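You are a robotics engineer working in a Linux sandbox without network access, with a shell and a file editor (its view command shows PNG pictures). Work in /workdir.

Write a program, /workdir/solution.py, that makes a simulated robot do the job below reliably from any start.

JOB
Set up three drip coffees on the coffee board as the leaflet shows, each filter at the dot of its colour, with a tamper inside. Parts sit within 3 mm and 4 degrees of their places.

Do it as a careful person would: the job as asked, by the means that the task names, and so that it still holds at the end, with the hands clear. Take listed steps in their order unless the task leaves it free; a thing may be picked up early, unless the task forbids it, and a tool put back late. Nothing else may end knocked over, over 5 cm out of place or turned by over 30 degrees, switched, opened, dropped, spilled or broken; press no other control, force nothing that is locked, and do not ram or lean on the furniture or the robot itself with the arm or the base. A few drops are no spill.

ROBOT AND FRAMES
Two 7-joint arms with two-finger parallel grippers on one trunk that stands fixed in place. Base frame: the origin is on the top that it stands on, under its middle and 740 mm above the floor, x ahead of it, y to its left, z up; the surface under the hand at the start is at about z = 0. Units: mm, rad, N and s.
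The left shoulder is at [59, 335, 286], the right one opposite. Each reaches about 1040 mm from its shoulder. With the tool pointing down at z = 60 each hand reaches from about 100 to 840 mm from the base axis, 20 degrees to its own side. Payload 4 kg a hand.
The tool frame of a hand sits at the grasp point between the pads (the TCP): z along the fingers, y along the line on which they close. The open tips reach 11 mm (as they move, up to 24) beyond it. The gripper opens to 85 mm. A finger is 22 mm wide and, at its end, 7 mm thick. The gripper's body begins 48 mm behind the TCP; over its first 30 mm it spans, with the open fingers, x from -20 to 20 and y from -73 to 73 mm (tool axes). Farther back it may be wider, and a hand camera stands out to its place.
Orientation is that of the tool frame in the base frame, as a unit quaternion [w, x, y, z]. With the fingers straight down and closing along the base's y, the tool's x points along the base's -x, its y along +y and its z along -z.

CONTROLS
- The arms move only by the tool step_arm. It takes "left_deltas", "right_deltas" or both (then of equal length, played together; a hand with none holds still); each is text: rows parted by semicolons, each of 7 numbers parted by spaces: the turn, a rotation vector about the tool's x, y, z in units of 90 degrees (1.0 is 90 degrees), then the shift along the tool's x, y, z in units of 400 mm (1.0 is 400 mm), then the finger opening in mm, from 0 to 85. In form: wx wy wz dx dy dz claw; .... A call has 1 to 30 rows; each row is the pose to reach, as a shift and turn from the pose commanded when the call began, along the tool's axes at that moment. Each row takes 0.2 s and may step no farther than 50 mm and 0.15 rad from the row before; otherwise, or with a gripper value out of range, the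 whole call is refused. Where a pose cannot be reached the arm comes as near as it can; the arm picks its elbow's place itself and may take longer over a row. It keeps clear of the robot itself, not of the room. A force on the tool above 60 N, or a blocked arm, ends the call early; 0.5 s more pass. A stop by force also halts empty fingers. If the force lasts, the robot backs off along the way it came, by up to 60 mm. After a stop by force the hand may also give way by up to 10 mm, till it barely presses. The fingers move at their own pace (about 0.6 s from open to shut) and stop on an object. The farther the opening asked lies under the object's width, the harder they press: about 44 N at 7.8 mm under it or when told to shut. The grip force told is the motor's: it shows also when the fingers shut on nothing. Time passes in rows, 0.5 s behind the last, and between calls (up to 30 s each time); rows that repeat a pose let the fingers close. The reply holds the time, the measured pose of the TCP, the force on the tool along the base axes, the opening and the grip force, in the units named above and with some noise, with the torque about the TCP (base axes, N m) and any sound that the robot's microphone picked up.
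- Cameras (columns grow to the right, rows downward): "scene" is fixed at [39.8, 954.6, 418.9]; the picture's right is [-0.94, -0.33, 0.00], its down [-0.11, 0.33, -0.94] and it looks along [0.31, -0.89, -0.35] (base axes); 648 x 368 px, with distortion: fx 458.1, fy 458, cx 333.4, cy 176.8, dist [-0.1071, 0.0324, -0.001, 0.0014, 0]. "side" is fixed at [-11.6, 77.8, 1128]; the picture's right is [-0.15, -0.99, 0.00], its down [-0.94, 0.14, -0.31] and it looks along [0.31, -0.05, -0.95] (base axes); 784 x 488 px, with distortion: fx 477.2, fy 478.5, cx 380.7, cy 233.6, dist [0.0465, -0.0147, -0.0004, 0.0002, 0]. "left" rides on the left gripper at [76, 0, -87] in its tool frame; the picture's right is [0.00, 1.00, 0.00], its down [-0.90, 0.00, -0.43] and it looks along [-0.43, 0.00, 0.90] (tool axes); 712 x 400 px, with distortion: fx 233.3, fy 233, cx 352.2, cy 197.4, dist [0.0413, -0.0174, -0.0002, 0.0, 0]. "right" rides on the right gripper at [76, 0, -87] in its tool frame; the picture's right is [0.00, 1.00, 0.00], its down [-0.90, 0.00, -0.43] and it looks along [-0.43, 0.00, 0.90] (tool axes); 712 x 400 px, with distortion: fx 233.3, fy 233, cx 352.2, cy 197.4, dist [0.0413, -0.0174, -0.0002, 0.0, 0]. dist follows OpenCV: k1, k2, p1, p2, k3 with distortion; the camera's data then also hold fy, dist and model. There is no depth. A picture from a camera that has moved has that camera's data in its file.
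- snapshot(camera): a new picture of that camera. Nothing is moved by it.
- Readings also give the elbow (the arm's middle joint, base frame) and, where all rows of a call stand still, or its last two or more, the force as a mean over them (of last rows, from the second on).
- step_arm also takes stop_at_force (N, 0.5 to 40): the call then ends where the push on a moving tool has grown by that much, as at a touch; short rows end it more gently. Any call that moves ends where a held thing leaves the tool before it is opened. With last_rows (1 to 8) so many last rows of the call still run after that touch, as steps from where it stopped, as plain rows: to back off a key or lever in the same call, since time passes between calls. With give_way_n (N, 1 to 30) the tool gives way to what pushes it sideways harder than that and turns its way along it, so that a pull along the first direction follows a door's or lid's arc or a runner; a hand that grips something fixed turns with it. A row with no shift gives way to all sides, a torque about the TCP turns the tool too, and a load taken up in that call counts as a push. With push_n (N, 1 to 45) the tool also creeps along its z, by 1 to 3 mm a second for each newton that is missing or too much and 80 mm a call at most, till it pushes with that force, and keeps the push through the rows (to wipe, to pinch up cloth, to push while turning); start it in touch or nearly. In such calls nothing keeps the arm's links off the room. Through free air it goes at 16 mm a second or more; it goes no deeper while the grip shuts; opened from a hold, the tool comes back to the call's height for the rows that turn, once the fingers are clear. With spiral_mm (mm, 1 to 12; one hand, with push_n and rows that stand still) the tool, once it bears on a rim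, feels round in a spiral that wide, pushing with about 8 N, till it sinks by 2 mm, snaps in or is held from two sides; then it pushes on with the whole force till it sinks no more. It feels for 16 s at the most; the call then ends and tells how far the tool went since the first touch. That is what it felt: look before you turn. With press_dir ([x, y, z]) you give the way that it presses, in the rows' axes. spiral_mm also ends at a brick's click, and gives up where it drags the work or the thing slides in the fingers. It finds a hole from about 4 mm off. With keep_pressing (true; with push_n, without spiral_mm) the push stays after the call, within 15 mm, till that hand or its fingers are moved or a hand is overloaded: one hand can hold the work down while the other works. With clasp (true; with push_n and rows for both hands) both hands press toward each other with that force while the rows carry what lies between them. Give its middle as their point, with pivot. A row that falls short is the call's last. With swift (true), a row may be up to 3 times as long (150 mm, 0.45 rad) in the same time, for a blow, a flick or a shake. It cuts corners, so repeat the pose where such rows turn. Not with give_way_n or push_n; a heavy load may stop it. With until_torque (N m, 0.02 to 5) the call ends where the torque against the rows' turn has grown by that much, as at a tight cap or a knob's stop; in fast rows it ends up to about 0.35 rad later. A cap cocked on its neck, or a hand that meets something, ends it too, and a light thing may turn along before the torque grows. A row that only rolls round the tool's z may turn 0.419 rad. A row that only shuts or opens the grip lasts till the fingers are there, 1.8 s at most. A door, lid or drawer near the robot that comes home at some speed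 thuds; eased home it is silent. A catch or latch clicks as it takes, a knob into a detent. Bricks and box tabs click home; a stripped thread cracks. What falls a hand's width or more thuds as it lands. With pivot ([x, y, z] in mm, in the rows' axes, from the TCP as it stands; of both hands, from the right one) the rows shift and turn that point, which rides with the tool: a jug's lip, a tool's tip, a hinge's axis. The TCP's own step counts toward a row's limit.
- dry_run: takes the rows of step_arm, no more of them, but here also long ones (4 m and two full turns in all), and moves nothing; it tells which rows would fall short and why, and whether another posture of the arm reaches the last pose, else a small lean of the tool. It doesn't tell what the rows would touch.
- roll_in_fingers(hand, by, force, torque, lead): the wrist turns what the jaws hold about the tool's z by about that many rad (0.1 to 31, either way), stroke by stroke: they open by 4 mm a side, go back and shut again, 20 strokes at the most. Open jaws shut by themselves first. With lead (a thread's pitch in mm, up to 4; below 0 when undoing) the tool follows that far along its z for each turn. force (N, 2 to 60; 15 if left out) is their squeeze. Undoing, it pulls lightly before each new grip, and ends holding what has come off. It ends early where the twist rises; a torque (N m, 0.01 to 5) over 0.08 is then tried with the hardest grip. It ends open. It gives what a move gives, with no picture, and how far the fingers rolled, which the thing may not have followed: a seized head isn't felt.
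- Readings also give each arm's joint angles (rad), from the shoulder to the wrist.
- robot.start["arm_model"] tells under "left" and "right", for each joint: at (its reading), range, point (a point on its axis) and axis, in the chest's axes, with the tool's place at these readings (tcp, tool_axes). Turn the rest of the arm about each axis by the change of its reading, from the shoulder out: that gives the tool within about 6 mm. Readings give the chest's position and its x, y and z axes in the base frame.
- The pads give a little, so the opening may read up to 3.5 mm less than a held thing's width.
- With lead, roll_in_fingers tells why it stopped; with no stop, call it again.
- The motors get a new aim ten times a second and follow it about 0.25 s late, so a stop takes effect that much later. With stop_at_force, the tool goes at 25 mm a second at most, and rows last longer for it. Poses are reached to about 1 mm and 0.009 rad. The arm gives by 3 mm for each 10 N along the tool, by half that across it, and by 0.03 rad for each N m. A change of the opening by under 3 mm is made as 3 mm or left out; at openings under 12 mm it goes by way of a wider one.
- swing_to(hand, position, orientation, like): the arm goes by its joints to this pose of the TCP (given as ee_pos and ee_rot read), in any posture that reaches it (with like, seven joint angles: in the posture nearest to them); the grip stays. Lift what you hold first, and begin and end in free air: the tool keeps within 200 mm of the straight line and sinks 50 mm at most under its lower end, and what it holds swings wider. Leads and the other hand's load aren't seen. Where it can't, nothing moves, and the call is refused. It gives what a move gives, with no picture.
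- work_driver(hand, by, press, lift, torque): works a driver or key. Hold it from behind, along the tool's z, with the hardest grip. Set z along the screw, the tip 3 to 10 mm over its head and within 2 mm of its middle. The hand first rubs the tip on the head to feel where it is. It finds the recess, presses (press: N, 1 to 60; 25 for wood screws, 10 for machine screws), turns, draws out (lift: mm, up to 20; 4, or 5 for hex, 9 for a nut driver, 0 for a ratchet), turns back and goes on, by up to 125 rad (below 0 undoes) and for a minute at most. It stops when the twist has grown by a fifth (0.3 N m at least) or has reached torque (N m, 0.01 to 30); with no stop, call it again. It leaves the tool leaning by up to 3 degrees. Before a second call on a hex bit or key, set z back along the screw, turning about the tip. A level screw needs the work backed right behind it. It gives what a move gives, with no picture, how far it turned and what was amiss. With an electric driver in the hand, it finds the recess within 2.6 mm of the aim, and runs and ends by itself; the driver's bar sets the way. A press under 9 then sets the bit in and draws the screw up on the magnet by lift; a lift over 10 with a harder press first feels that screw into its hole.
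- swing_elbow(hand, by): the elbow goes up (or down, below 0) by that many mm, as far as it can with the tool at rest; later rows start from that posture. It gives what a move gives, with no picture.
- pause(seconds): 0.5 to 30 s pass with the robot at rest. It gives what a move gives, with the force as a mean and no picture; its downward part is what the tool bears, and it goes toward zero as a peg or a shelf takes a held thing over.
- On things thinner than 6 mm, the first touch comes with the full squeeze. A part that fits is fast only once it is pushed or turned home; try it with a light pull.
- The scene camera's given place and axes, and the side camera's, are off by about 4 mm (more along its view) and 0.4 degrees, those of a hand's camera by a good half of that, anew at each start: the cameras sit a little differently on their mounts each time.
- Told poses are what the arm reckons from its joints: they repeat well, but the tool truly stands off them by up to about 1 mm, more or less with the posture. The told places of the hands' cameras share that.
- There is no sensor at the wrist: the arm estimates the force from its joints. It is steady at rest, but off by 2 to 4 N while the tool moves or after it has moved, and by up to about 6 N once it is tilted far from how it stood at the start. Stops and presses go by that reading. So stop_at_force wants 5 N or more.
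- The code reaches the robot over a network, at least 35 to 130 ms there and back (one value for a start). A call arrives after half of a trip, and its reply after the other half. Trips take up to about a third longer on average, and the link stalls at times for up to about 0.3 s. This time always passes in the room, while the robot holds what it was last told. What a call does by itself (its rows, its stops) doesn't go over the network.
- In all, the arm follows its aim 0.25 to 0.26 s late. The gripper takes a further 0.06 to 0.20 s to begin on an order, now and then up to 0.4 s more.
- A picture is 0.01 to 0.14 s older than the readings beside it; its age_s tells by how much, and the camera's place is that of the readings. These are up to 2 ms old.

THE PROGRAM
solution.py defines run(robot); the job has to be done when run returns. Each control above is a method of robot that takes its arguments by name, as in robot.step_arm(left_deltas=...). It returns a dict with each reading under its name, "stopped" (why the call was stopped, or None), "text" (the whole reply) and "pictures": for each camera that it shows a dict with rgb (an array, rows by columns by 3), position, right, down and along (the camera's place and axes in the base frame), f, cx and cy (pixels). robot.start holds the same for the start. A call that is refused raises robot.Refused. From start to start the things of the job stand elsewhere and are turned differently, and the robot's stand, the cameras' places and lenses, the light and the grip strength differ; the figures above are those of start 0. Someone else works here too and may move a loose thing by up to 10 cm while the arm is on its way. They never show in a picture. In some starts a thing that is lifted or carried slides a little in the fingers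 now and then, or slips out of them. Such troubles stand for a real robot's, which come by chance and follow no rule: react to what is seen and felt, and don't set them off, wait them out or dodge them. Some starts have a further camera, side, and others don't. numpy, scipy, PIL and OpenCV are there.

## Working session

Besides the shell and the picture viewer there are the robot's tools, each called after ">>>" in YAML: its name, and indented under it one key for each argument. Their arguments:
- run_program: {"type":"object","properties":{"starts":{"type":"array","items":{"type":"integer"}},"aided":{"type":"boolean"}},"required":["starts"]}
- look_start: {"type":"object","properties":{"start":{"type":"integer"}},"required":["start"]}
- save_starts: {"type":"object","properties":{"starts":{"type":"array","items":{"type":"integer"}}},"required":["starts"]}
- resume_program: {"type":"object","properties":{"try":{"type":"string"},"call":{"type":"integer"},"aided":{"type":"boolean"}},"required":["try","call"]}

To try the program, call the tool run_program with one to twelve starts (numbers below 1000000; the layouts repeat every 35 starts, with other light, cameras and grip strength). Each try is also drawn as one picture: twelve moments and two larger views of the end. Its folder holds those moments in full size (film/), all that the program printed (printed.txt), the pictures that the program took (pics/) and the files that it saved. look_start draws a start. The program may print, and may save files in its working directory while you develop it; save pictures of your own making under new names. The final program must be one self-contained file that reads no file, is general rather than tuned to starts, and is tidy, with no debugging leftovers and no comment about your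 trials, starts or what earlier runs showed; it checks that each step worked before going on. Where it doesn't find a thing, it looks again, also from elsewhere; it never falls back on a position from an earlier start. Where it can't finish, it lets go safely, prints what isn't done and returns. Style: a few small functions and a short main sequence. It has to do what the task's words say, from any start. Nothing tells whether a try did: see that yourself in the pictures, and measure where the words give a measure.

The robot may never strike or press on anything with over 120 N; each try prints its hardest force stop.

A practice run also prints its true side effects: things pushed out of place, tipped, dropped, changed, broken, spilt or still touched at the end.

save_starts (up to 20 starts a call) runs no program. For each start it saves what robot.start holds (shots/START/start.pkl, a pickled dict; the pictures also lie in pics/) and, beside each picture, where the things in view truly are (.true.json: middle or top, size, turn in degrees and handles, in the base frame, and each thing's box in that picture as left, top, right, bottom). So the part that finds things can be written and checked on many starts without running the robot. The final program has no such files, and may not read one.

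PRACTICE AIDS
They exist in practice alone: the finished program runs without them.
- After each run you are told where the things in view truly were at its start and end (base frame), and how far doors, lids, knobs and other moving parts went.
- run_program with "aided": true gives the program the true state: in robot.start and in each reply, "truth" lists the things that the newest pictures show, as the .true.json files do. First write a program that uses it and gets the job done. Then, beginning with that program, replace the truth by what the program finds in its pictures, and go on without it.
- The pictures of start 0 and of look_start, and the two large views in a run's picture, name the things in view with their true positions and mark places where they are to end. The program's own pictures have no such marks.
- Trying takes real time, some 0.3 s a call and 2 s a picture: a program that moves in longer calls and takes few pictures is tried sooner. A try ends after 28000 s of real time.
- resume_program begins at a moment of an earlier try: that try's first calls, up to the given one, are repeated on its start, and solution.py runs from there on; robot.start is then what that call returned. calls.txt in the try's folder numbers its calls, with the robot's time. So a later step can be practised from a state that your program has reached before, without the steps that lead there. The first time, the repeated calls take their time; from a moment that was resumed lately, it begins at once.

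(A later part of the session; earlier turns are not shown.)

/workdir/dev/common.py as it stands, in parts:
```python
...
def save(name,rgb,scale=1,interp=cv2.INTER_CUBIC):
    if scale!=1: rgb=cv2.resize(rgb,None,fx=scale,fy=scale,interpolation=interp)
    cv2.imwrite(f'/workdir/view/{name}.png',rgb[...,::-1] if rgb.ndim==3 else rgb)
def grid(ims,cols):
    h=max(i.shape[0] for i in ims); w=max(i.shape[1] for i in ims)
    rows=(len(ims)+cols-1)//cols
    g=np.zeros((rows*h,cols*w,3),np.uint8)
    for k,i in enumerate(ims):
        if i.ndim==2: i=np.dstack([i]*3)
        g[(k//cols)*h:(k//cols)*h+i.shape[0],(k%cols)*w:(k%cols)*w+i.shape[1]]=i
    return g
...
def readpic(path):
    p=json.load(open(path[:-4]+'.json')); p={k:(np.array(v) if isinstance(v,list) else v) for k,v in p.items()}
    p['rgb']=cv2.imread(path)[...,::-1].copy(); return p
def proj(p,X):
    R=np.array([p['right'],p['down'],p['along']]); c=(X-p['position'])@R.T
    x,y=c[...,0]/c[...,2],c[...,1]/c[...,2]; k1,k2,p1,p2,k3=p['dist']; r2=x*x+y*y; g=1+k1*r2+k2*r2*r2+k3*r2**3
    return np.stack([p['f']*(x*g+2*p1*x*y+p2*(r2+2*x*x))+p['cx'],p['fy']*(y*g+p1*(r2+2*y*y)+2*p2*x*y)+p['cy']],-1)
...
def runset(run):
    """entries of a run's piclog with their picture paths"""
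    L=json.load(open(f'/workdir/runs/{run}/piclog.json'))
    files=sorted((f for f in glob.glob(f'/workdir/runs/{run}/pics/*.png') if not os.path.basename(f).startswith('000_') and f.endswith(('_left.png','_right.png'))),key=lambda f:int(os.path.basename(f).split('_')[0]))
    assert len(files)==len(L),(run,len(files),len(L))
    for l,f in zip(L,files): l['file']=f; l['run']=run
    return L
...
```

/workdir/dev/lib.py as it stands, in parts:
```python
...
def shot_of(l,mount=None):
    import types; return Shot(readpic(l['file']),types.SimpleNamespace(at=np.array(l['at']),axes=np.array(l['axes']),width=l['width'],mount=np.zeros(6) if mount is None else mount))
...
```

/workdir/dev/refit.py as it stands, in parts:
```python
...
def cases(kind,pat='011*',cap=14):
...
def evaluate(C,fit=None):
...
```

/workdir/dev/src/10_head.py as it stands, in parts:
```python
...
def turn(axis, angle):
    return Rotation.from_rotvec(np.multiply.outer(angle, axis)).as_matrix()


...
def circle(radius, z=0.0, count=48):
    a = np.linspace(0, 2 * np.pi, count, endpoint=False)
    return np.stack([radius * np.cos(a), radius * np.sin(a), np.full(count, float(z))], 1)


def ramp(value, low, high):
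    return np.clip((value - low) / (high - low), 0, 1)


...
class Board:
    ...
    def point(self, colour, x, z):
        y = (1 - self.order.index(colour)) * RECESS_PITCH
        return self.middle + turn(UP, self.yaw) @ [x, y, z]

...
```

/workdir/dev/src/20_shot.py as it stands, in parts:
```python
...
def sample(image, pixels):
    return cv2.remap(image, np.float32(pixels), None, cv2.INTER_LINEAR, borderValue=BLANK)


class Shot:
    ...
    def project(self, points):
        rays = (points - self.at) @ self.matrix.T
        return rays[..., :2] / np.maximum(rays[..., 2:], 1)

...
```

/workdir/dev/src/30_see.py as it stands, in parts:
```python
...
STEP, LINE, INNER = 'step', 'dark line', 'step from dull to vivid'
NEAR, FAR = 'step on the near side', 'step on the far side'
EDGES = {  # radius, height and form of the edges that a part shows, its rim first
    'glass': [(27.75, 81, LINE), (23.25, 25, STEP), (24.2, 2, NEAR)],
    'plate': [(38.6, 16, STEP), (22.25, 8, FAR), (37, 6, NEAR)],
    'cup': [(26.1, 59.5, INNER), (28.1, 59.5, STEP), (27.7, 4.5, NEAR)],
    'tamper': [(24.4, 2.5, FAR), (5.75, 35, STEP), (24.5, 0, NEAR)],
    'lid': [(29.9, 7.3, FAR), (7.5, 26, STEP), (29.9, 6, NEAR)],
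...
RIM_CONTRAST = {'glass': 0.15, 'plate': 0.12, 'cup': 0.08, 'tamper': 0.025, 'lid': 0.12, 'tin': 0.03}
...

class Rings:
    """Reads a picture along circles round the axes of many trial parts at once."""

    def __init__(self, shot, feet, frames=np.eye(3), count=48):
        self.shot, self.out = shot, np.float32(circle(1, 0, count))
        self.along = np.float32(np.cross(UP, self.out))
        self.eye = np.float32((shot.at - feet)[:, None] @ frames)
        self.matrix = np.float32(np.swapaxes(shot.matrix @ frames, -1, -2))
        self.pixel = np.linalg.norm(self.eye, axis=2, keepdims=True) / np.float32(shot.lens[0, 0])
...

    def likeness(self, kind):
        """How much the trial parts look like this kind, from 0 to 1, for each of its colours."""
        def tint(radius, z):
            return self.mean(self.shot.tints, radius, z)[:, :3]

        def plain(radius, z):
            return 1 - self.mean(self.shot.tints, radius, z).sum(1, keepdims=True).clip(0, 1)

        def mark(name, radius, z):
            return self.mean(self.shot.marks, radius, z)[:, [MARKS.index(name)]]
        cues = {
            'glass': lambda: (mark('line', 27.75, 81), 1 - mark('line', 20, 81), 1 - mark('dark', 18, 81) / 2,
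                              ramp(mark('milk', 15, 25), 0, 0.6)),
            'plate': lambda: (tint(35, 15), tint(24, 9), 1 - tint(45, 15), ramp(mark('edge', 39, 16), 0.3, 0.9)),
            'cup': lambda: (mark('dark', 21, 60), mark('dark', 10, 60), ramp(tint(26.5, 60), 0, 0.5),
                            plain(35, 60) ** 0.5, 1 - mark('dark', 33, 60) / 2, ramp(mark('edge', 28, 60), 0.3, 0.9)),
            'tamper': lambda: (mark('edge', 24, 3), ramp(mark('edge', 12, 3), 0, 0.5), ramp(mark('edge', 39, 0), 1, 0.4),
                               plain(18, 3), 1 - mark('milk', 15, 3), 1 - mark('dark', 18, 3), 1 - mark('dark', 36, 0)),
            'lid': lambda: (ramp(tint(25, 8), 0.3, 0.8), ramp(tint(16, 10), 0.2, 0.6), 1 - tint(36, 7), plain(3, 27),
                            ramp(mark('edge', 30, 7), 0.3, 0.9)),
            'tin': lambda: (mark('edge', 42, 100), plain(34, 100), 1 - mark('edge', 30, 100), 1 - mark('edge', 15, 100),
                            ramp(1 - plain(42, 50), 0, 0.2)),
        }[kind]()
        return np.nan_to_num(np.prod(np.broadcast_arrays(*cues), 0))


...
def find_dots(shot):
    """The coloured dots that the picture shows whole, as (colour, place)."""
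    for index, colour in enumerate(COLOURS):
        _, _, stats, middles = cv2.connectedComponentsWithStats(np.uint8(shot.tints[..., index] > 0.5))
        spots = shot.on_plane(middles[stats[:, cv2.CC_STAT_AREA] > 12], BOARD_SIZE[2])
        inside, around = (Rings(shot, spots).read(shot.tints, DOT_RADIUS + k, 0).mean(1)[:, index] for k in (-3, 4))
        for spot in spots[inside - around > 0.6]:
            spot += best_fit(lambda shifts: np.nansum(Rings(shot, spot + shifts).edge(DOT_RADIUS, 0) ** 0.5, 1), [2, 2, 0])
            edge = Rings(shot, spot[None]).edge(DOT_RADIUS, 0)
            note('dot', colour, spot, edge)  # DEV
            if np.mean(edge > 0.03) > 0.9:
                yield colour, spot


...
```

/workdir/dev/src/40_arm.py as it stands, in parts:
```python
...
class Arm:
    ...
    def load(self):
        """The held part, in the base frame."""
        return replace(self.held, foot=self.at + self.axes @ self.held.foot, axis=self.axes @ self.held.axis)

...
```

```bash
cd /workdir/dev; ./build.sh; cat common.py lib.py ev.py crops.py refit.py; cat odd.sh; cat t_miss.py t_lying.py; ls /workdir; ls /workdir/tries 2>/dev/null | tail -80
```

```text
1303 /workdir/solution.py
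import pickle, json, glob, os, numpy as np, cv2
def load(s): return pickle.load(open(f'/workdir/shots/{s}/start.pkl','rb'))
def truth(s):
    out={}
    for f in glob.glob(f'/workdir/shots/{s}/pics/*.true.json'):
        for t in json.load(open(f))['things']:
            out[(t['name'],tuple(t['centre']))]=t
    return list(out.values())
def save(name,rgb,scale=1,interp=cv2.INTER_CUBIC):
    if scale!=1: rgb=cv2.resize(rgb,None,fx=scale,fy=scale,interpolation=interp)
    cv2.imwrite(f'/workdir/view/{name}.png',rgb[...,::-1] if rgb.ndim==3 else rgb)
def grid(ims,cols):
    h=max(i.shape[0] for i in ims); w=max(i.shape[1] for i in ims)
    rows=(len(ims)+cols-1)//cols
    g=np.zeros((rows*h,cols*w,3),np.uint8)
    for k,i in enumerate(ims):
        if i.ndim==2: i=np.dstack([i]*3)
        g[(k//cols)*h:(k//cols)*h+i.shape[0],(k%cols)*w:(k%cols)*w+i.shape[1]]=i
    return g
from scipy.spatial.transform import Rotation as Rot
def qmat(q): return Rot.from_quat([q[1], q[2], q[3], q[0]]).as_matrix()
def readpic(path):
    p=json.load(open(path[:-4]+'.json')); p={k:(np.array(v) if isinstance(v,list) else v) for k,v in p.items()}
    p['rgb']=cv2.imread(path)[...,::-1].copy(); return p
def proj(p,X):
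    R=np.array([p['right'],p['down'],p['along']]); c=(X-p['position'])@R.T
    x,y=c[...,0]/c[...,2],c[...,1]/c[...,2]; k1,k2,p1,p2,k3=p['dist']; r2=x*x+y*y; g=1+k1*r2+k2*r2*r2+k3*r2**3
    return np.stack([p['f']*(x*g+2*p1*x*y+p2*(r2+2*x*x))+p['cx'],p['fy']*(y*g+p1*(r2+2*y*y)+2*p2*x*y)+p['cy']],-1)
def rect(p,x0,x1,y0,y1,z,s):
    X,Y=np.meshgrid(np.arange(x1,x0,-s),np.arange(y1,y0,-s),indexing='ij')
    uv=proj(p,np.dstack([X,Y,np.full(X.shape,z)])).astype(np.float32)
    return cv2.remap(p['rgb'],uv[...,0],uv[...,1],cv2.INTER_CUBIC)
def ray(p,uv):
    K=np.array([[p['f'],0,p['cx']],[0,p['fy'],p['cy']],[0,0,1]])
    n=cv2.undistortPointsIter(np.array(uv,float).reshape(-1,1,2),K,np.array(p['dist'],float),None,None,(3,30,1e-9)).reshape(-1,2)
    d=np.c_[n,np.ones(len(n))]@np.array([p['right'],p['down'],p['along']]); return d/np.linalg.norm(d,axis=1,keepdims=True)
def tri(obs):
    A=np.zeros((3,3));b=np.zeros(3)
    for p,uv in obs:
        d=ray(p,uv)[0];M=np.eye(3)-np.outer(d,d);A+=M;b+=M@p['position']
    return np.linalg.solve(A,b)
def runset(run):
    """entries of a run's piclog with their picture paths"""
    L=json.load(open(f'/workdir/runs/{run}/piclog.json'))
    files=sorted((f for f in glob.glob(f'/workdir/runs/{run}/pics/*.png') if not os.path.basename(f).startswith('000_') and f.endswith(('_left.png','_right.png'))),key=lambda f:int(os.path.basename(f).split('_')[0]))
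    assert len(files)==len(L),(run,len(files),len(L))
    for l,f in zip(L,files): l['file']=f; l['run']=run
    return L
RUNS=['007_start1','008_start2','008_start4','008_start6','008_start13','008_start14']
import glob, os, sys
from common import *
_src=''.join(open(f'/workdir/dev/src/{n}').read() for n in ['10_head.py','20_shot.py','30_see.py','40_arm.py','50_room.py'] if os.path.exists(f'/workdir/dev/src/{n}'))
import linecache; linecache.cache['SRC']=(len(_src),None,_src.splitlines(True),'SRC')
def note(*a): pass
exec(compile(_src,'SRC','exec'))
NAMES = {'small coffee glass': 'glass', 'drip plate': 'plate', 'filter cup': 'cup', 'coffee tamper': 'tamper', 'filter lid': 'lid'}
def true_parts(truth):
    out = []
    for t in truth:
        for n, k in NAMES.items():
            if t['name'].endswith(n):
                c = t['name'].split()[0]
                p = Part(k, c if c in COLOURS else None, np.array(t['centre']) - UP * KINDS[k].height / 2); p.tilt = t['tilt']
                if abs(p.foot[2]) < 1: p.foot[2] = 0
                out.append(p)
        if t['name'].startswith('coffee tin'):
            p=Part('tin', None, np.array(t['centre']) * [1, 1, 0]); p.tilt=0; out.append(p)
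    return out
def true_board(L):
    b=[t for l in L for t in l['truth'] if t['name']=='coffee board'][0]
    return Board(np.array(b['centre'])*LEVEL, np.radians(b['yaw'] + 90), COLOURS)
def shot_of(l,mount=None):
    import types; return Shot(readpic(l['file']),types.SimpleNamespace(at=np.array(l['at']),axes=np.array(l['axes']),width=l['width'],mount=np.zeros(6) if mount is None else mount))
def show(shot):
    return np.uint8(np.clip(np.nan_to_num(shot.rgb*200,nan=0)+np.isnan(shot.rgb)*[120,0,120],0,255))
import json,glob,numpy as np
from collections import defaultdict
H={'glass':82,'plate':16,'cup':60,'tamper':35,'lid':28}
def true_of(l,p):
    ts=[t for t in l['truth'] or [] if p['kind'] in t['name'] and (p['colour'] or '') in t['name']]
    mid=np.array(p['foot'])+np.array(p['axis'])*H[p['kind']]/2
    if not ts: return None,None
    t=min(ts,key=lambda t:np.linalg.norm(mid-t['centre'])); return mid-t['centre'],t
def Rz(a): return np.array([[np.cos(a),-np.sin(a),0],[np.sin(a),np.cos(a),0],[0,0,1]])
def events(pat):
    for d in sorted(glob.glob(f'/workdir/runs/{pat}')):
        L=json.load(open(d+'/piclog.json')); E=[json.loads(x) for x in open(d+'/events.jsonl')]
        yield d.split('/')[-1],L,E
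from lib import *
from ev import events
def part_of(p): return Part(p['kind'],p['colour'],np.array(p['foot']),np.array(p['axis']))
def crop(l,part,half=45,size=300,draw=True,raw=True):
    s=shot_of(l,np.array(l['mount']))
    pic=readpic(l['file'])
    K=s.lens; size_=pic['rgb'].shape[1::-1]
    px,_=cv2.initUndistortRectifyMap(K,np.array(pic['dist']),None,K,size_,cv2.CV_32FC2)
    im=cv2.remap(pic['rgb'],px,None,cv2.INTER_CUBIC) if raw else show(s)
    mid=(part.foot+part.top)/2; c=s.project(mid); h=half*K[0,0]/((mid-s.at)@s.matrix[2]); k=size/(2*h)
    M=np.array([[k,0,size/2-k*c[0]],[0,k,size/2-k*c[1]]]); out=cv2.warpAffine(im,M,(size,size),flags=cv2.INTER_CUBIC)
    if draw:
        for r,z,f in EDGES[part.kind]:
            for p in s.project(part.foot+circle(r,z,24)@axes_along(part.axis).T):
                q=M@np.r_[p,1]; cv2.circle(out,(int(round(q[0])),int(round(q[1]))),1,(0,255,0),-1)
    return out
import lib
from crops import *
from ev import true_of, Rz
from collections import defaultdict
np.set_printoptions(suppress=True,precision=2,linewidth=200,sign=' ',floatmode='fixed')
def cases(kind,pat='011*',cap=14):
    out=[]; 
    for run,L,E in events(pat):
        L=runset(run); cnt=defaultdict(int); grip=None
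        for e in E:
            tag,p,arm=(e[2],e[3],e[4]) if e[0]=='vs' else (L[e[1]]['tag'],e[2],e[4]) if e[0]=='held' else (None,None,None)
            if tag not in('near','grip','view','hover','check','below') or p['kind']!=kind: continue
            if tag in('near','grip') and p['foot'][2]>5: continue
            err,t=true_of(L[e[1]],p)
            if err is None or np.linalg.norm(err)>7 or t['tilt']>3: continue
            cnt[tag]+=1
            if cnt[tag]>4: continue
            l=L[e[1]]; s=shot_of(l,np.array(l['mount'])); s.tints=s.marks=None
            out.append(dict(run=run,tag=tag,part=part_of(p),arm=arm,shot=s,true=np.array(t['centre'],float),l=l))
    return out
def evaluate(C,fit=None):
    S=defaultdict(list)
    for c in C:
        held=c['tag'] in('view','hover'); a=c['arm']
        m=(fit or (lambda c:measure(c['shot'],c['part'],[6,1.5,12,0.15],a['yaw'],[1.5,1,0.3,40]) if held else measure(c['shot'],c['part'],[4,4,0,0])))(c)
        e=((m.foot+m.top)/2-c['true'])@Rz(a['yaw']); tl=0 if abs(a['tilt'])<0.1 else int(np.sign(a['tilt']))
        S['held' if held else c['tag'],tl].append(np.r_[e,np.degrees(m.axis@Rz(a['yaw'])[:,0]),Rings(c['shot'],m.foot[None],axes_along(m.axis)[None]).outline(m.kind)[0]])
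    for tag in ('near','grip','held','below','check'):
        s=''
        for tl in (-1,0,1):
            v=np.array(S[tag,tl])
            if len(v)>2: s+=f" |{tl:+d} n{len(v):2d} x {v[:,0].mean():+.2f}±{v[:,0].std():.2f}"+(f" z {v[:,2].mean():+.2f}±{v[:,2].std():.2f} a {v[:,3].mean():+.1f}±{v[:,3].std():.1f}" if tag=='held' else '')+f" s{v[:,4].mean():.3f}"
        if s: print(f'   {tag:5s}',s)
#!/bin/bash
for d in "$@"; do echo "=== $d"; grep -v -E '^  (far|near|grip|held  |below|over|seated|check|dots [0-9]|NO DOTS)|^t[0-9.]+ plan .*\(|^board|^  [a-z ]+\[.*;|^ *\.$|DRIFT' /workdir/runs/$d/printed.txt | cut -c1-${W:-230} | uniq | head -${N:-22}; done
from crops import *
import sys
ims=[]
for run in sys.argv[1:]:
    L=runset(run); E=[json.loads(x) for x in open(f'/workdir/runs/{run}/events.jsonl')]
    ok={e[1] for e in E if e[0]=='vs'}
    for i,l in enumerate(L):
        if l['tag'] in('far','near') and i not in ok:
            p=part_of(l['info']); s=shot_of(l,np.array(l['mount'])); m=measure(s,p,[5,5,0,0])
            print(run,i,l['tag'],p,p.foot.round(),'round',m.score.round(2),'like',Rings(s,m.foot[None]).likeness(p.kind).round(2))
            im=show(s)
            for r,z,f in EDGES[p.kind]:
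                for q in s.project(m.foot+circle(r,z,24)): cv2.circle(im,(int(q[0]),int(q[1])),1,(0,255,0),-1)
            ims.append(im[:,60:650]); break
save('c',grid(ims,2))
from crops import *
import sys
ims=[]
for run in sys.argv[1:]:
    L=runset(run); n=0
    for i,l in enumerate(L):
        for t in l['truth']:
            if t.get('tilt',0)>30 and any(k in t['name'] for k in STEPS):
                pic=readpic(l['file']); c=np.array(t['centre']); d=np.linalg.norm(pic['position']-c); uv=proj(pic,c)
                if d<470 and 60<uv[0]<650 and 40<uv[1]<290 and n<5:
                    if n==0: print(run,i,t)
                    k=240/(130*233/d); M=np.array([[k,0,120-k*uv[0]],[0,k,120-k*uv[1]]]); ims.append(cv2.warpAffine(pic['rgb'],M,(240,240),flags=cv2.INTER_CUBIC)); n+=1
    while len(ims)%5: ims.append(np.zeros((240,240,3),np.uint8))
save('c',grid(ims,5))
__pycache__
dev
pics
runs
shots
solution.py
start0
view
```

```bash
cd /workdir/dev; export OMP_NUM_THREADS=1 OPENBLAS_NUM_THREADS=1; ls ../runs | tr '\n' ' '; du -sh ../runs; df -h /workdir | tail -1; python3 t_miss.py 018_start16 018_start18 018_start19 018_start20 018_start22 018_start11
```

```text
002_start1 004_start0 005_start0 006_start1 007_start1 008_start13 008_start14 008_start2 008_start4 008_start6 009_start13 009_start3 010_start13 010_start14 010_start3 010_start5 011_start0 011_start10 011_start11 011_start12 011_start15 011_start16 011_start17 011_start7 011_start8 011_start9 012_start0 013_start10 014_start17 015_start10 016_start17 017_start10 018_start11 018_start12 018_start16 018_start18 018_start19 018_start20 018_start21 018_start22 018_start23 018_start7 019_start12 020_start12 021_start12 1.9G	../runs
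/dev/vda        252G  3.7G   78G   5% /
018_start16 59 near gold plate [178. 350.   0.] round 0.58 like [[0.   0.   0.74]]
018_start18 34 far glass [167. 274.   0.] round 0.76 like [[0.65]]
018_start19 29 near glass [190. 358.   0.] round 0.89 like [[0.65]]
018_start20 35 far glass [179. 290.   0.] round 0.8 like [[0.81]]
018_start22 41 near glass [149. 400.   0.] round 0.75 like [[0.71]]
018_start11 60 near gold plate [185. 365.   0.] round 0.81 like [[0.   0.   0.78]]
```

View /workdir/view/c.png

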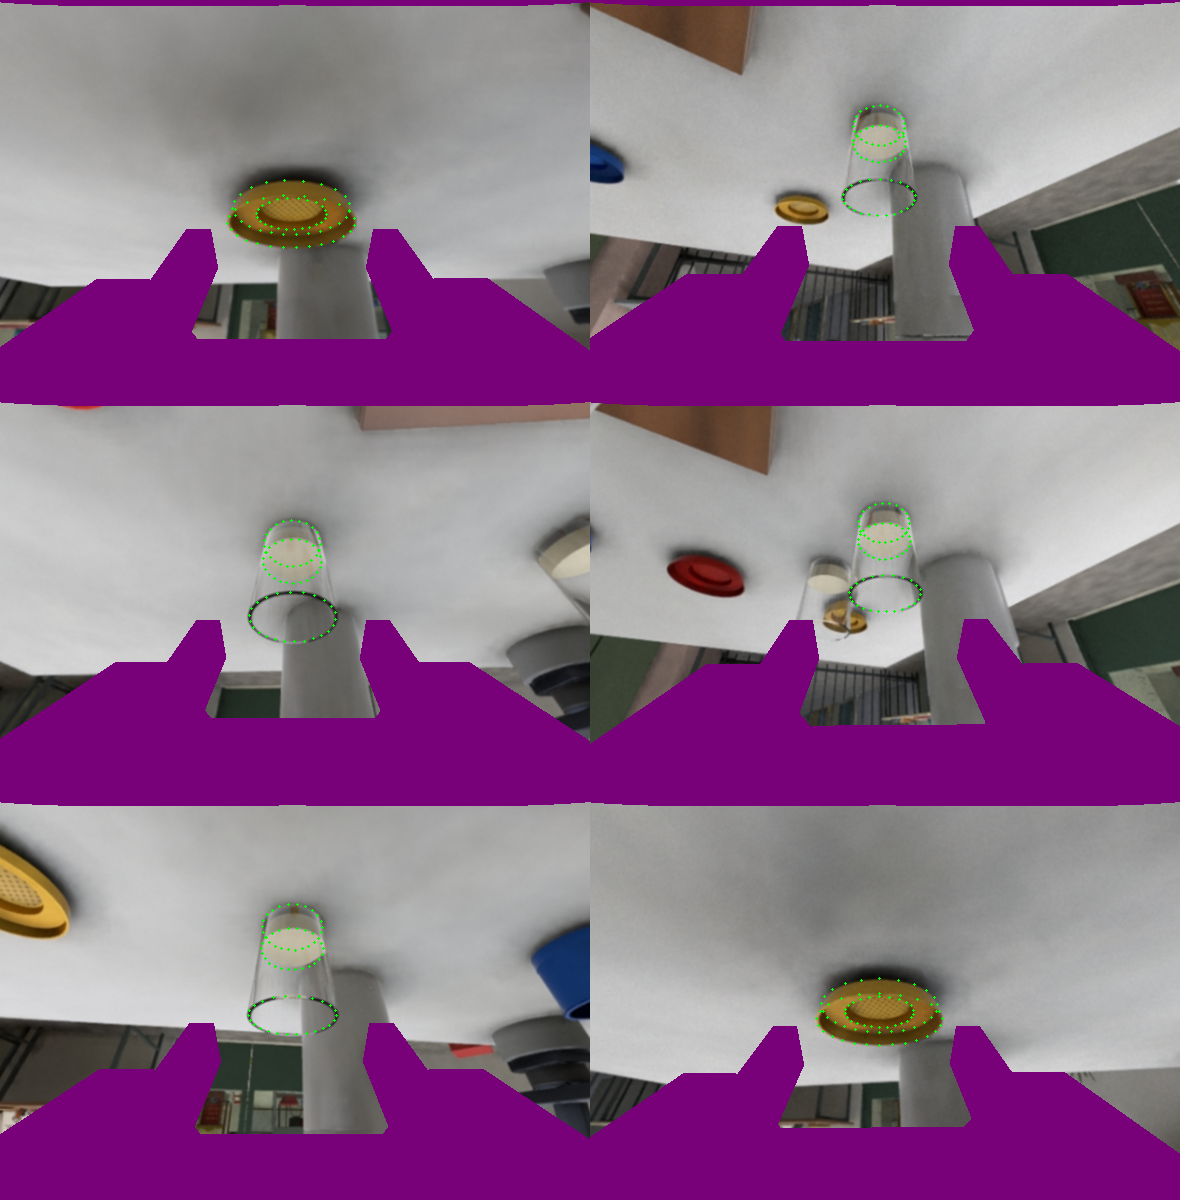

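```bash
cd /workdir/runs; grep -n -B3 -A1 'slipped out' */printed.txt | grep -E 'ODD|slipped' | cut -c1-260; ls 018_start12; python3 - <<'E'
import pickle,numpy as np
s=pickle.load(open('/workdir/shots/0/start.pkl','rb'))
print(np.array(s['arm_model']['left']['range']).round(2).tolist())
E
```

```text
011_start10/printed.txt-10-  t137.5 ODD move left [458.8 32.3 193.7] yaw -0.12 tilt 0.00 err [-0.5 -0.2 0.9] w 47.2 F [0.4, 1.4, 0.5] q [0.38 0.58 -0.42 1.50 0.25 1.11 2.41] stopped in row 4 (left hand): the held thing left the tool; the commanded pose is now 
011_start10/printed.txt:11:the glass slipped out of the fingers; trying again
011_start12/printed.txt:170:the red plate slipped out of the fingers; trying again
011_start12/printed.txt-224-  t791.6 ODD move right [164.5 14.4 222.9] yaw -2.11 tilt -0.42 err [-1.0 0.8 -1.0] w 2.3 F [-0.4, -0.1, 2.1] q [0.75 0.64 -0.77 1.53 0.25 1.53 -0.53] stopped in row 16 (right hand): the held thing left the tool; the commanded pose 
011_start12/printed.txt:225:the tamper slipped out of the fingers; trying again
011_start17/printed.txt-28-  t191.2 ODD move left [550.7 489.7 193.7] yaw 0.58 tilt 0.00 err [0.1 -0.1 0.5] w 47.2 F [-0.6, 1.8, -0.5] q [-0.39 0.59 -0.13 1.42 0.08 1.13 2.82] stopped in row 4 (left hand): the held thing left the tool; the commanded pose is no
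011_start17/printed.txt:29:the glass slipped out of the fingers; trying again
011_start17/printed.txt-75-  t459.2 ODD move left [258.6 -283.4 221.5] yaw -0.74 tilt 0.00 err [0.1 -0.2 -2.3] w 2.0 F [0.4, 0.7, -0.9] q [1.04 1.00 -0.77 0.70 0.63 1.59 2.37] stopped in row 6 (left hand): the held thing left the tool; the commanded pose is no
011_start17/printed.txt:76:the tamper slipped out of the fingers; trying again
011_start9/printed.txt-134-  t465.4 ODD move right [397.7 137.0 213.2] yaw 0.47 tilt -0.00 err [91.1 -370.7 0.5] w 5.2 F [0.5, -1.4, 0.1] q [-0.34 0.55 -0.86 1.64 0.45 1.16 2.21] stopped in row 4 (right hand): the held thing left the tool; the commanded pose i
011_start9/printed.txt:135:the red lid slipped out of the fingers; trying again
018_start11/printed.txt-94-  t386.5 ODD move left [536.9 -160.7 231.4] yaw 0.56 tilt -0.21 err [8.8 4.3 -49.6] w 45.9 F [-0.4, -0.5, -0.4] q [0.83 1.04 -0.18 0.59 0.37 1.50 1.64] stopped in row 4 (left hand): the held thing left the tool; the commanded pose is
018_start11/printed.txt:95:the gold cup slipped out of the fingers; trying again
018_start12/printed.txt-9-  t154.8 ODD move left [452.0 42.4 193.7] yaw -0.11 tilt 0.00 err [-0.5 -0.1 0.6] w 47.1 F [0.2, 1.6, 0.3] q [0.35 0.56 -0.45 1.53 0.26 1.11 2.39] stopped in row 4 (left hand): the held thing left the tool; the commanded pose is now t
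018_start12/printed.txt:10:the glass slipped out of the fingers; trying again
calls.txt
events.jsonl
film
film.png
piclog.json
pics
printed.txt
solution.py
[[-3.05, 3.05], [-2.2, 2.2], [-3.05, 3.05], [0.03, 2.53], [-3.05, 3.05], [-2.04, 2.04], [-3.05, 3.05]]
```

```bash
cd /workdir/dev; export OMP_NUM_THREADS=1 OPENBLAS_NUM_THREADS=1; python3 t_lying.py 011_start10 011_start17 018_start12 018_start11
```

```text
011_start10 31 {'name': 'small coffee glass', 'centre': [458.0, -55.0, 26.0], 'size': [58.0, 58.0, 82.0], 'yaw': 164.0, 'tilt': 86, 'foot_top_z': [-17.0, 70.0]}
011_start17 43 {'name': 'small coffee glass', 'centre': [513.0, 557.0, 26.0], 'size': [58.0, 58.0, 82.0], 'yaw': 24.0, 'tilt': 86, 'foot_top_z': [-16.0, 69.0]}
018_start12 31 {'name': 'small coffee glass', 'centre': [412.0, 122.0, 26.0], 'size': [58.0, 58.0, 82.0], 'yaw': 22.0, 'tilt': 86, 'foot_top_z': [-17.0, 70.0]}
018_start11 84 {'name': 'gold filter cup', 'centre': [508.0, -95.0, 29.0], 'size': [56.0, 56.0, 60.0], 'yaw': 23.0, 'tilt': 88, 'foot_top_z': [-4.0, 61.0]}
```

View /workdir/view/c.png

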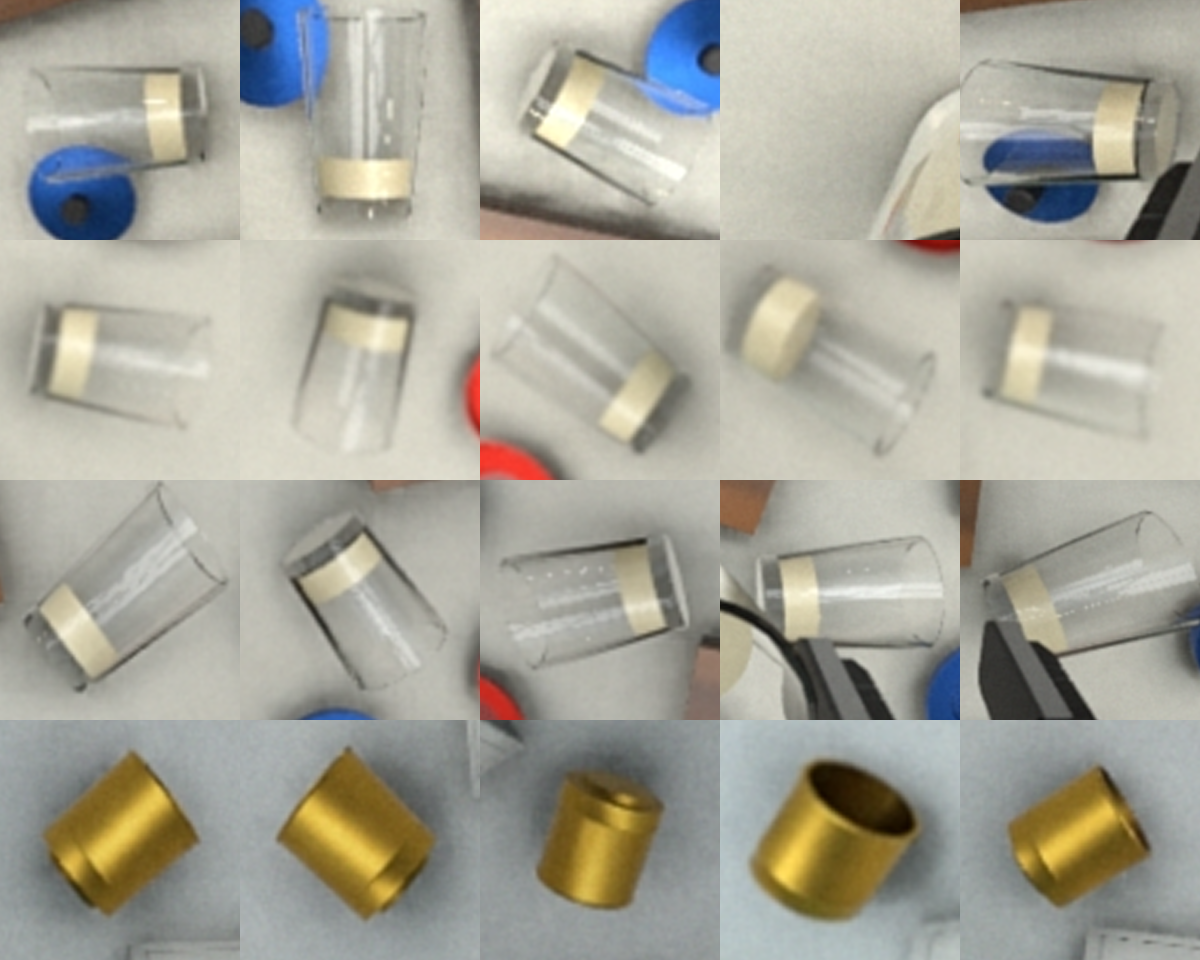

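```bash
cd /workdir/dev; export OMP_NUM_THREADS=1 OPENBLAS_NUM_THREADS=1; cp -r src old/src_018; cat t_det.py t_det_rep.py; cat > t_base.py <<'E'
from refit import *
import sys,time
for k in sys.argv[1:]:
    t=time.time(); C=cases(k,'018*'); print(k,len(C)); evaluate(C); print('  ',round(time.time()-t))
E
(python3 t_base.py glass plate > /tmp/b1.txt &  python3 t_base.py cup tamper lid > /tmp/b2.txt; wait); cat /tmp/b1.txt /tmp/b2.txt
```

```text
from lib import *
import time
from multiprocessing import Pool
M=pickle.load(open('mounts.pkl','rb'))
def work(a):
    l,tp=a; cv2.setNumThreads(1)
    s=shot_of(l,M[l['run'],l['hand']]); g=table_grid(4); g=g[np.linalg.norm(g[:,:2]-s.at[:2],axis=1)<380]
    out=[]; t=time.time()
    for kind in KINDS:
        D=detect(s,kind,g)
        for p in D:
            q=min((q for q in tp if q.kind==kind and q.colour==p.colour),key=lambda q:apart(p.foot,q.foot),default=None)
            out.append(dict(file=l['file'],run=l['run'],kind=kind,colour=p.colour,score=p.score*p.round**2,like=p.score,round=p.round,coarse=p.coarse,foot=p.foot,err=apart(p.foot,q.foot) if q else 999,true=q and tuple(q.foot),off=apart(p.foot,s.at),uv=s.project(p.foot+UP*KINDS[kind].height/2),tag=l['tag']))
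    return out,time.time()-t
def layout(L):
    tp={}
    for l in L:
        if l['tag'] in('survey','calib','leaflet'):
            for p in true_parts(l['truth']): tp[p.kind,p.colour,tuple(p.foot)]=p
    return list(tp.values())
if __name__=='__main__':
    jobs=[]; T={}
    for r in RUNS:
        L=runset(r); T[r]=tp=layout(L); jobs+=[(l,tp) for l in L if l['tag']=='survey']
    R=Pool(2).map(work,jobs); print('time/pic',np.mean([t for _,t in R]))
    D=[d for o,_ in R for d in o]; pickle.dump((D,{r:[(p.kind,p.colour,tuple(p.foot)) for p in tp] for r,tp in T.items()}),open('det.pkl','wb'))
from common import *
np.set_printoptions(suppress=True,precision=2,linewidth=200)
D,T=pickle.load(open('det.pkl','rb'))
ims=[]
for kind in ['glass','plate','cup','tamper','lid','tin']:
    d=[x for x in D if x['kind']==kind]; good=[x for x in d if x['err']<8]; bad=sorted([x for x in d if x['err']>=8],key=lambda x:-x['score'])
    best=sorted((sorted([x['score'] for x in good if x['run']==r and x['true']==f]+[0,0])[::-1][:2],r,tuple(map(int,f[:2]))) for r in T for k,c,f in T[r] if k==kind)
    print(kind,'n',len(good),'score pct',np.percentile([x['score'] for x in good],[5,25,50]),'round',np.percentile([x['round'] for x in good],[5,25,50]),'err',np.percentile([x['err'] for x in good],[50,90,100]),'\n  weakest',[(np.array(b).round(2).tolist(),r[4:],f) for b,r,f in best[:3]],'\n  false',len(bad),np.array([x['score'] for x in bad[:10]]),[int(x['err']) for x in bad[:10]],np.array([x['round'] for x in bad[:10]]))
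    for x in (bad+[None]*10)[:10]:
        im=np.zeros((140,140,3),np.uint8)
        if x:
            im=cv2.resize(cv2.getRectSubPix(cv2.imread(x['file'])[...,::-1].copy(),(80,80),tuple(map(float,x['uv']))),(140,140)); cv2.putText(im,f"{kind} {x['score']:.2f}",(2,12),0,.45,(255,0,255))
        ims.append(im)
save('a',grid(ims,10))
glass 143
   near   |+0 n16 x -0.06±0.62 s1.326 |+1 n 7 x +0.06±0.45 s1.362
   grip   |+0 n16 x +0.01±0.67 s0.881 |+1 n 7 x -0.08±0.48 s0.907
   held   |-1 n 4 x +0.01±0.45 z +0.42±0.10 a +0.1±0.0 s0.807 |+0 n30 x +0.13±0.54 z -0.02±0.38 a +0.0±0.2 s1.002 |+1 n14 x +0.15±0.78 z +0.08±0.38 a -0.0±0.5 s1.059
   below  |-1 n 4 x +1.05±0.23 s1.182 |+0 n17 x +0.40±0.54 s0.903
   check  |+0 n23 x +0.33±0.46 s1.414
   17
plate 134
   near   |-1 n 4 x +0.29±0.99 s0.574 |+0 n18 x -0.28±0.75 s0.730
   grip   |-1 n 4 x +0.54±0.49 s0.361 |+0 n17 x -0.24±0.51 s0.476
   held   |-1 n 8 x +1.19±0.85 z -0.25±0.55 a +0.3±0.4 s0.326 |+0 n33 x +0.03±0.65 z -0.26±0.41 a -0.1±0.4 s0.513 |+1 n 3 x +1.20±1.12 z -0.86±0.46 a -1.2±2.4 s0.699
   below  |+0 n16 x +0.16±0.56 s0.828 |+1 n 3 x +0.69±0.39 s0.909
   check  |+0 n22 x +0.20±0.55 s0.692
   16
cup 143
   near   |-1 n 3 x +0.15±0.43 s0.962 |+0 n16 x +0.29±0.65 s1.081 |+1 n 3 x -0.23±0.78 s1.173
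   grip   |-1 n 3 x +0.16±0.89 s0.488 |+0 n16 x +0.25±0.77 s0.629 |+1 n 3 x -0.29±0.54 s0.671
   held   |-1 n 4 x +0.32±0.66 z -0.20±0.35 a +0.3±0.1 s0.547 |+0 n32 x +0.36±0.55 z -0.18±0.35 a +0.2±0.3 s0.635 |+1 n 6 x +0.13±0.45 z -0.27±0.43 a +0.1±0.4 s0.696
   below  |-1 n 6 x +0.49±0.66 s0.877 |+0 n24 x +0.09±0.65 s1.014 |+1 n 6 x -0.01±0.90 s0.991
   check  |+0 n21 x +0.07±0.67 s0.931
   22
tamper 124
   near   |+0 n21 x -0.41±0.57 s0.507 |+1 n 3 x -0.62±0.82 s0.422
   grip   |+0 n21 x -0.34±0.60 s0.266 |+1 n 3 x -0.70±1.07 s0.248
   held   |-1 n 3 x +1.06±0.10 z -0.50±0.18 a -2.1±1.4 s0.517 |+0 n42 x +0.01±0.47 z -0.05±0.55 a -0.0±0.3 s0.470 |+1 n 6 x -0.27±0.45 z -1.27±0.63 a -0.2±0.6 s0.338
   check  |+0 n21 x -0.11±0.60 s1.138
   15
lid 114
   near   |-1 n 6 x -0.00±0.59 s0.632 |+0 n10 x -0.58±0.70 s0.628 |+1 n 5 x -0.65±0.77 s0.686
   grip   |-1 n 6 x +0.10±0.55 s0.436 |+0 n10 x -0.59±0.53 s0.411 |+1 n 5 x -0.51±0.77 s0.412
   held   |-1 n10 x +0.32±0.41 z -0.16±0.44 a -0.1±0.2 s0.543 |+0 n28 x -0.13±0.58 z -0.25±0.50 a -0.2±0.2 s0.504 |+1 n10 x -0.69±0.70 z -0.46±0.53 a -0.1±0.2 s0.451
   check  |+0 n24 x -0.34±0.76 s0.757
   13
```

```bash
cd /workdir/dev; export OMP_NUM_THREADS=1 OPENBLAS_NUM_THREADS=1; python3 - <<'E'
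p='src/30_see.py'; s=open(p).read()
a=s.index('class Rings:'); b=s.index('    def likeness(self, kind):')
s=s[:a]+'''def edge_strength(rgb, loops, form=STEP, shift=0):
    """How clearly closed loops of pixels, widened by the shift, run along an edge, point by point."""
    def read(step):
        return sample(rgb, loops + shift * out + step)

    def change(step):
        difference = read(step) - read(-step)
        return np.sqrt(np.einsum('...i,...i', difference, difference))
    along = np.roll(loops, -1, 1) - np.roll(loops, 1, 1)
    along /= np.hypot(along[..., :1], along[..., 1:]) + 1e-6
    out = along[..., ::-1] * np.float32([-1, 1])
    if form == LINE:
        inner, middle, outer = (read(k * out).sum(2) for k in (-2.7, 0, 2.7))
        return np.maximum(np.minimum(inner, outer) - middle, 0)
    strength = np.maximum(change(out) - change(along), 0)
    return strength * ramp(np.ptp(read(out), 2) - np.ptp(read(-out), 2), -0.03, 0.03) if form == INNER else strength


class Rings:
    """Reads a picture along circles round the axes of many trial parts at once."""

    def __init__(self, shot, feet, frames=np.eye(3), count=48):
        self.shot, self.out = shot, circle(1, 0, count)
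        self.eye = np.float32((shot.at - feet)[:, None] @ frames)
        self.matrix = np.float32(np.swapaxes(shot.matrix @ frames, -1, -2))

    def pixels(self, points):
        rays = (np.float32(points) - self.eye) @ self.matrix
        return rays[..., :2] / np.maximum(rays[..., 2:], 1)

    def ring(self, radius, z):
        return self.pixels(self.out * radius + UP * z)

    def mean(self, image, radius, z):
        """The mean over the part of the circle that is in view, if that is most of it."""
        values = sample(image, self.ring(radius, z))
        seen = np.isfinite(values[..., 0]).sum(1, keepdims=True)
        return np.nansum(values, 1) / np.where(seen > 0.55 * len(self.out), seen, np.nan)

    def edge(self, radius, z, form=STEP, shift=0):
        return edge_strength(self.shot.rgb, self.ring(radius, z), form, shift)

    def outline(self, kind):
        """How well the trial parts' edges lie on those of the picture."""
        total = 0
        for radius, z, form in EDGES[kind]:
            facing = (self.eye @ self.out.T)[:, 0] > radius
            merit = np.sqrt(self.edge(radius, z, form) + 0.01) - 0.15
            total += np.nansum(merit * {NEAR: facing, FAR: ~facing}.get(form, 1), 1)
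        return total / len(self.out)

    def roundness(self, kind, edge=0):
        """The share of the trial parts' rims, as far as they are in view, that lies on an edge."""
        strength = np.fmax.reduce([self.edge(*EDGES[kind][edge], shift) for shift in (-1, 0, 1)])
        seen = np.maximum(np.isfinite(strength).sum(1), len(self.out) / 3)
        return np.nansum(ramp(strength / RIM_CONTRAST[kind], 0.3, 1), 1) / seen

'''+s[b:]
s=s.replace("inside, around = (Rings(shot, spots).read(shot.tints, DOT_RADIUS + k, 0).mean(1)[:, index] for k in (-3, 4))","inside, around = (sample(shot.tints, Rings(shot, spots).ring(DOT_RADIUS + k, 0)).mean(1)[:, index] for k in (-3, 4))")
open(p,'w').write(s)
E
(python3 t_base.py glass plate > /tmp/c1.txt &  python3 t_base.py cup tamper lid > /tmp/c2.txt; wait); cat /tmp/c1.txt /tmp/c2.txt;  python3 t_miss.py 018_start16 018_start18 018_start19 018_start20 018_start22 018_start11
```

```text
glass 143
   near   |+0 n16 x -0.07±0.60 s1.232 |+1 n 7 x +0.06±0.41 s1.254
   grip   |+0 n16 x -0.05±0.64 s0.790 |+1 n 7 x -0.08±0.48 s0.803
   held   |-1 n 4 x +0.08±0.44 z +0.36±0.14 a +0.1±0.1 s0.775 |+0 n30 x +0.13±0.53 z -0.05±0.36 a +0.0±0.2 s0.916 |+1 n14 x +0.13±0.74 z +0.18±0.33 a -0.1±0.5 s0.947
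   below  |-1 n 4 x +0.88±0.15 s0.862 |+0 n17 x +0.19±0.54 s0.742
   check  |+0 n23 x +0.30±0.45 s1.325
   14
plate 134
   near   |-1 n 4 x +0.23±1.05 s0.697 |+0 n18 x -0.30±0.74 s0.724
   grip   |-1 n 4 x +0.44±0.47 s0.527 |+0 n17 x -0.28±0.50 s0.492
   held   |-1 n 8 x +1.17±0.85 z -0.25±0.54 a +0.3±0.4 s0.485 |+0 n33 x +0.01±0.65 z -0.20±0.39 a -0.1±0.3 s0.526 |+1 n 3 x +1.15±1.13 z -0.76±0.46 a -1.1±2.5 s0.666
   below  |+0 n16 x +0.10±0.54 s0.772 |+1 n 3 x +0.69±0.38 s0.842
   check  |+0 n22 x +0.16±0.51 s0.671
   12
cup 143
   near   |-1 n 3 x +0.04±0.43 s0.965 |+0 n16 x +0.29±0.65 s0.967 |+1 n 3 x -0.28±0.76 s1.014
   grip   |-1 n 3 x +0.10±0.97 s0.559 |+0 n16 x +0.28±0.77 s0.587 |+1 n 3 x -0.41±0.49 s0.581
   held   |-1 n 4 x +0.38±0.76 z -0.31±0.24 a +0.4±0.1 s0.695 |+0 n32 x +0.38±0.56 z -0.19±0.34 a +0.3±0.3 s0.603 |+1 n 6 x +0.19±0.51 z -0.37±0.36 a +0.1±0.4 s0.611
   below  |-1 n 6 x +0.51±0.65 s0.729 |+0 n24 x +0.15±0.64 s0.841 |+1 n 6 x +0.01±0.91 s0.838
   check  |+0 n21 x +0.07±0.68 s0.809
   18
tamper 124
   near   |+0 n21 x -0.42±0.56 s0.499 |+1 n 3 x -0.61±0.78 s0.402
   grip   |+0 n21 x -0.31±0.60 s0.273 |+1 n 3 x -0.62±0.99 s0.248
   held   |-1 n 3 x +1.03±0.12 z -0.48±0.19 a -2.2±1.4 s0.547 |+0 n42 x +0.00±0.47 z -0.06±0.58 a +0.0±0.4 s0.476 |+1 n 6 x -0.29±0.43 z -1.18±0.59 a -0.2±0.5 s0.337
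   check  |+0 n21 x -0.07±0.60 s1.033
   12
lid 114
   near   |-1 n 6 x +0.02±0.62 s0.663 |+0 n10 x -0.56±0.69 s0.623 |+1 n 5 x -0.63±0.77 s0.662
   grip   |-1 n 6 x +0.13±0.55 s0.474 |+0 n10 x -0.59±0.55 s0.409 |+1 n 5 x -0.50±0.78 s0.401
   held   |-1 n10 x +0.31±0.40 z -0.14±0.43 a +0.0±0.2 s0.574 |+0 n28 x -0.14±0.58 z -0.23±0.53 a -0.2±0.2 s0.502 |+1 n10 x -0.69±0.71 z -0.41±0.53 a -0.1±0.2 s0.441
   check  |+0 n24 x -0.33±0.75 s0.738
   10
018_start16 59 near gold plate [178. 350.   0.] round 0.75 like [[0.   0.   0.74]]
018_start18 34 far glass [167. 274.   0.] round 0.79 like [[0.65]]
018_start19 29 near glass [190. 358.   0.] round 0.9 like [[0.65]]
018_start20 35 far glass [179. 290.   0.] round 0.77 like [[0.81]]
018_start22 41 near glass [149. 400.   0.] round 0.73 like [[0.7]]
018_start11 60 near gold plate [185. 365.   0.] round 0.91 like [[0.   0.   0.78]]
```

```bash
cd /workdir/dev; export OMP_NUM_THREADS=1 OPENBLAS_NUM_THREADS=1; cat > t_ly2.py <<'E'
from crops import *
import sys
# orthographic-like rectification onto the plane through the lying part's axis
ims=[]
for run,head in (('018_start11',None),('018_start12',None),('011_start10',None)):
    L=runset(run); C=[]
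    for i,l in enumerate(L):
        for t in l['truth']:
            if t.get('tilt',0)>30 and any(k in t['name'] for k in STEPS):
                pic=readpic(l['file']); c=np.array(t['centre']); uv=proj(pic,c); v=pic['position']-c
                if 60<uv[0]<650 and 20<uv[1]<260: C.append((np.hypot(*v[:2])/v[2]+np.linalg.norm(v)/1000,i,t,v))
    C.sort(key=lambda c:c[0])
    for _,i,t,v in C[:2]:
        print(run,i,t['centre'],t['yaw'],v.round())
        l=L[i]; s=shot_of(l,np.array(l['mount'])); c=np.array(t['centre'],float)
        X,Y=np.meshgrid(np.arange(-60,60,0.25),np.arange(-60,60,0.25))
        R=turn(UP,np.radians(t['yaw'])); P=c+np.dstack([X,-Y,0*X])@R.T
        im=np.uint8(np.clip(np.nan_to_num(sample(s.rgb,s.project(P)))*210,0,255))
        for k in range(0,480,40): im[k,::8]=(255,0,255); im[::8,k]=(255,0,255)
        ims.append(im)
save('c',grid(ims,3))
E
python3 t_ly2.py
```

```text
018_start11 125 [508.0, -95.0, 29.0] 23.0 [-44. -18. 184.]
018_start11 85 [508.0, -95.0, 29.0] 23.0 [ 45.  15. 379.]
018_start12 54 [412.0, 122.0, 26.0] 22.0 [ -6. -11. 382.]
018_start12 31 [412.0, 122.0, 26.0] 22.0 [-32. -59. 382.]
011_start10 32 [458.0, -55.0, 26.0] 164.0 [-15.  13. 382.]
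011_start10 71 [458.0, -55.0, 26.0] 164.0 [ 10.  30. 381.]
```

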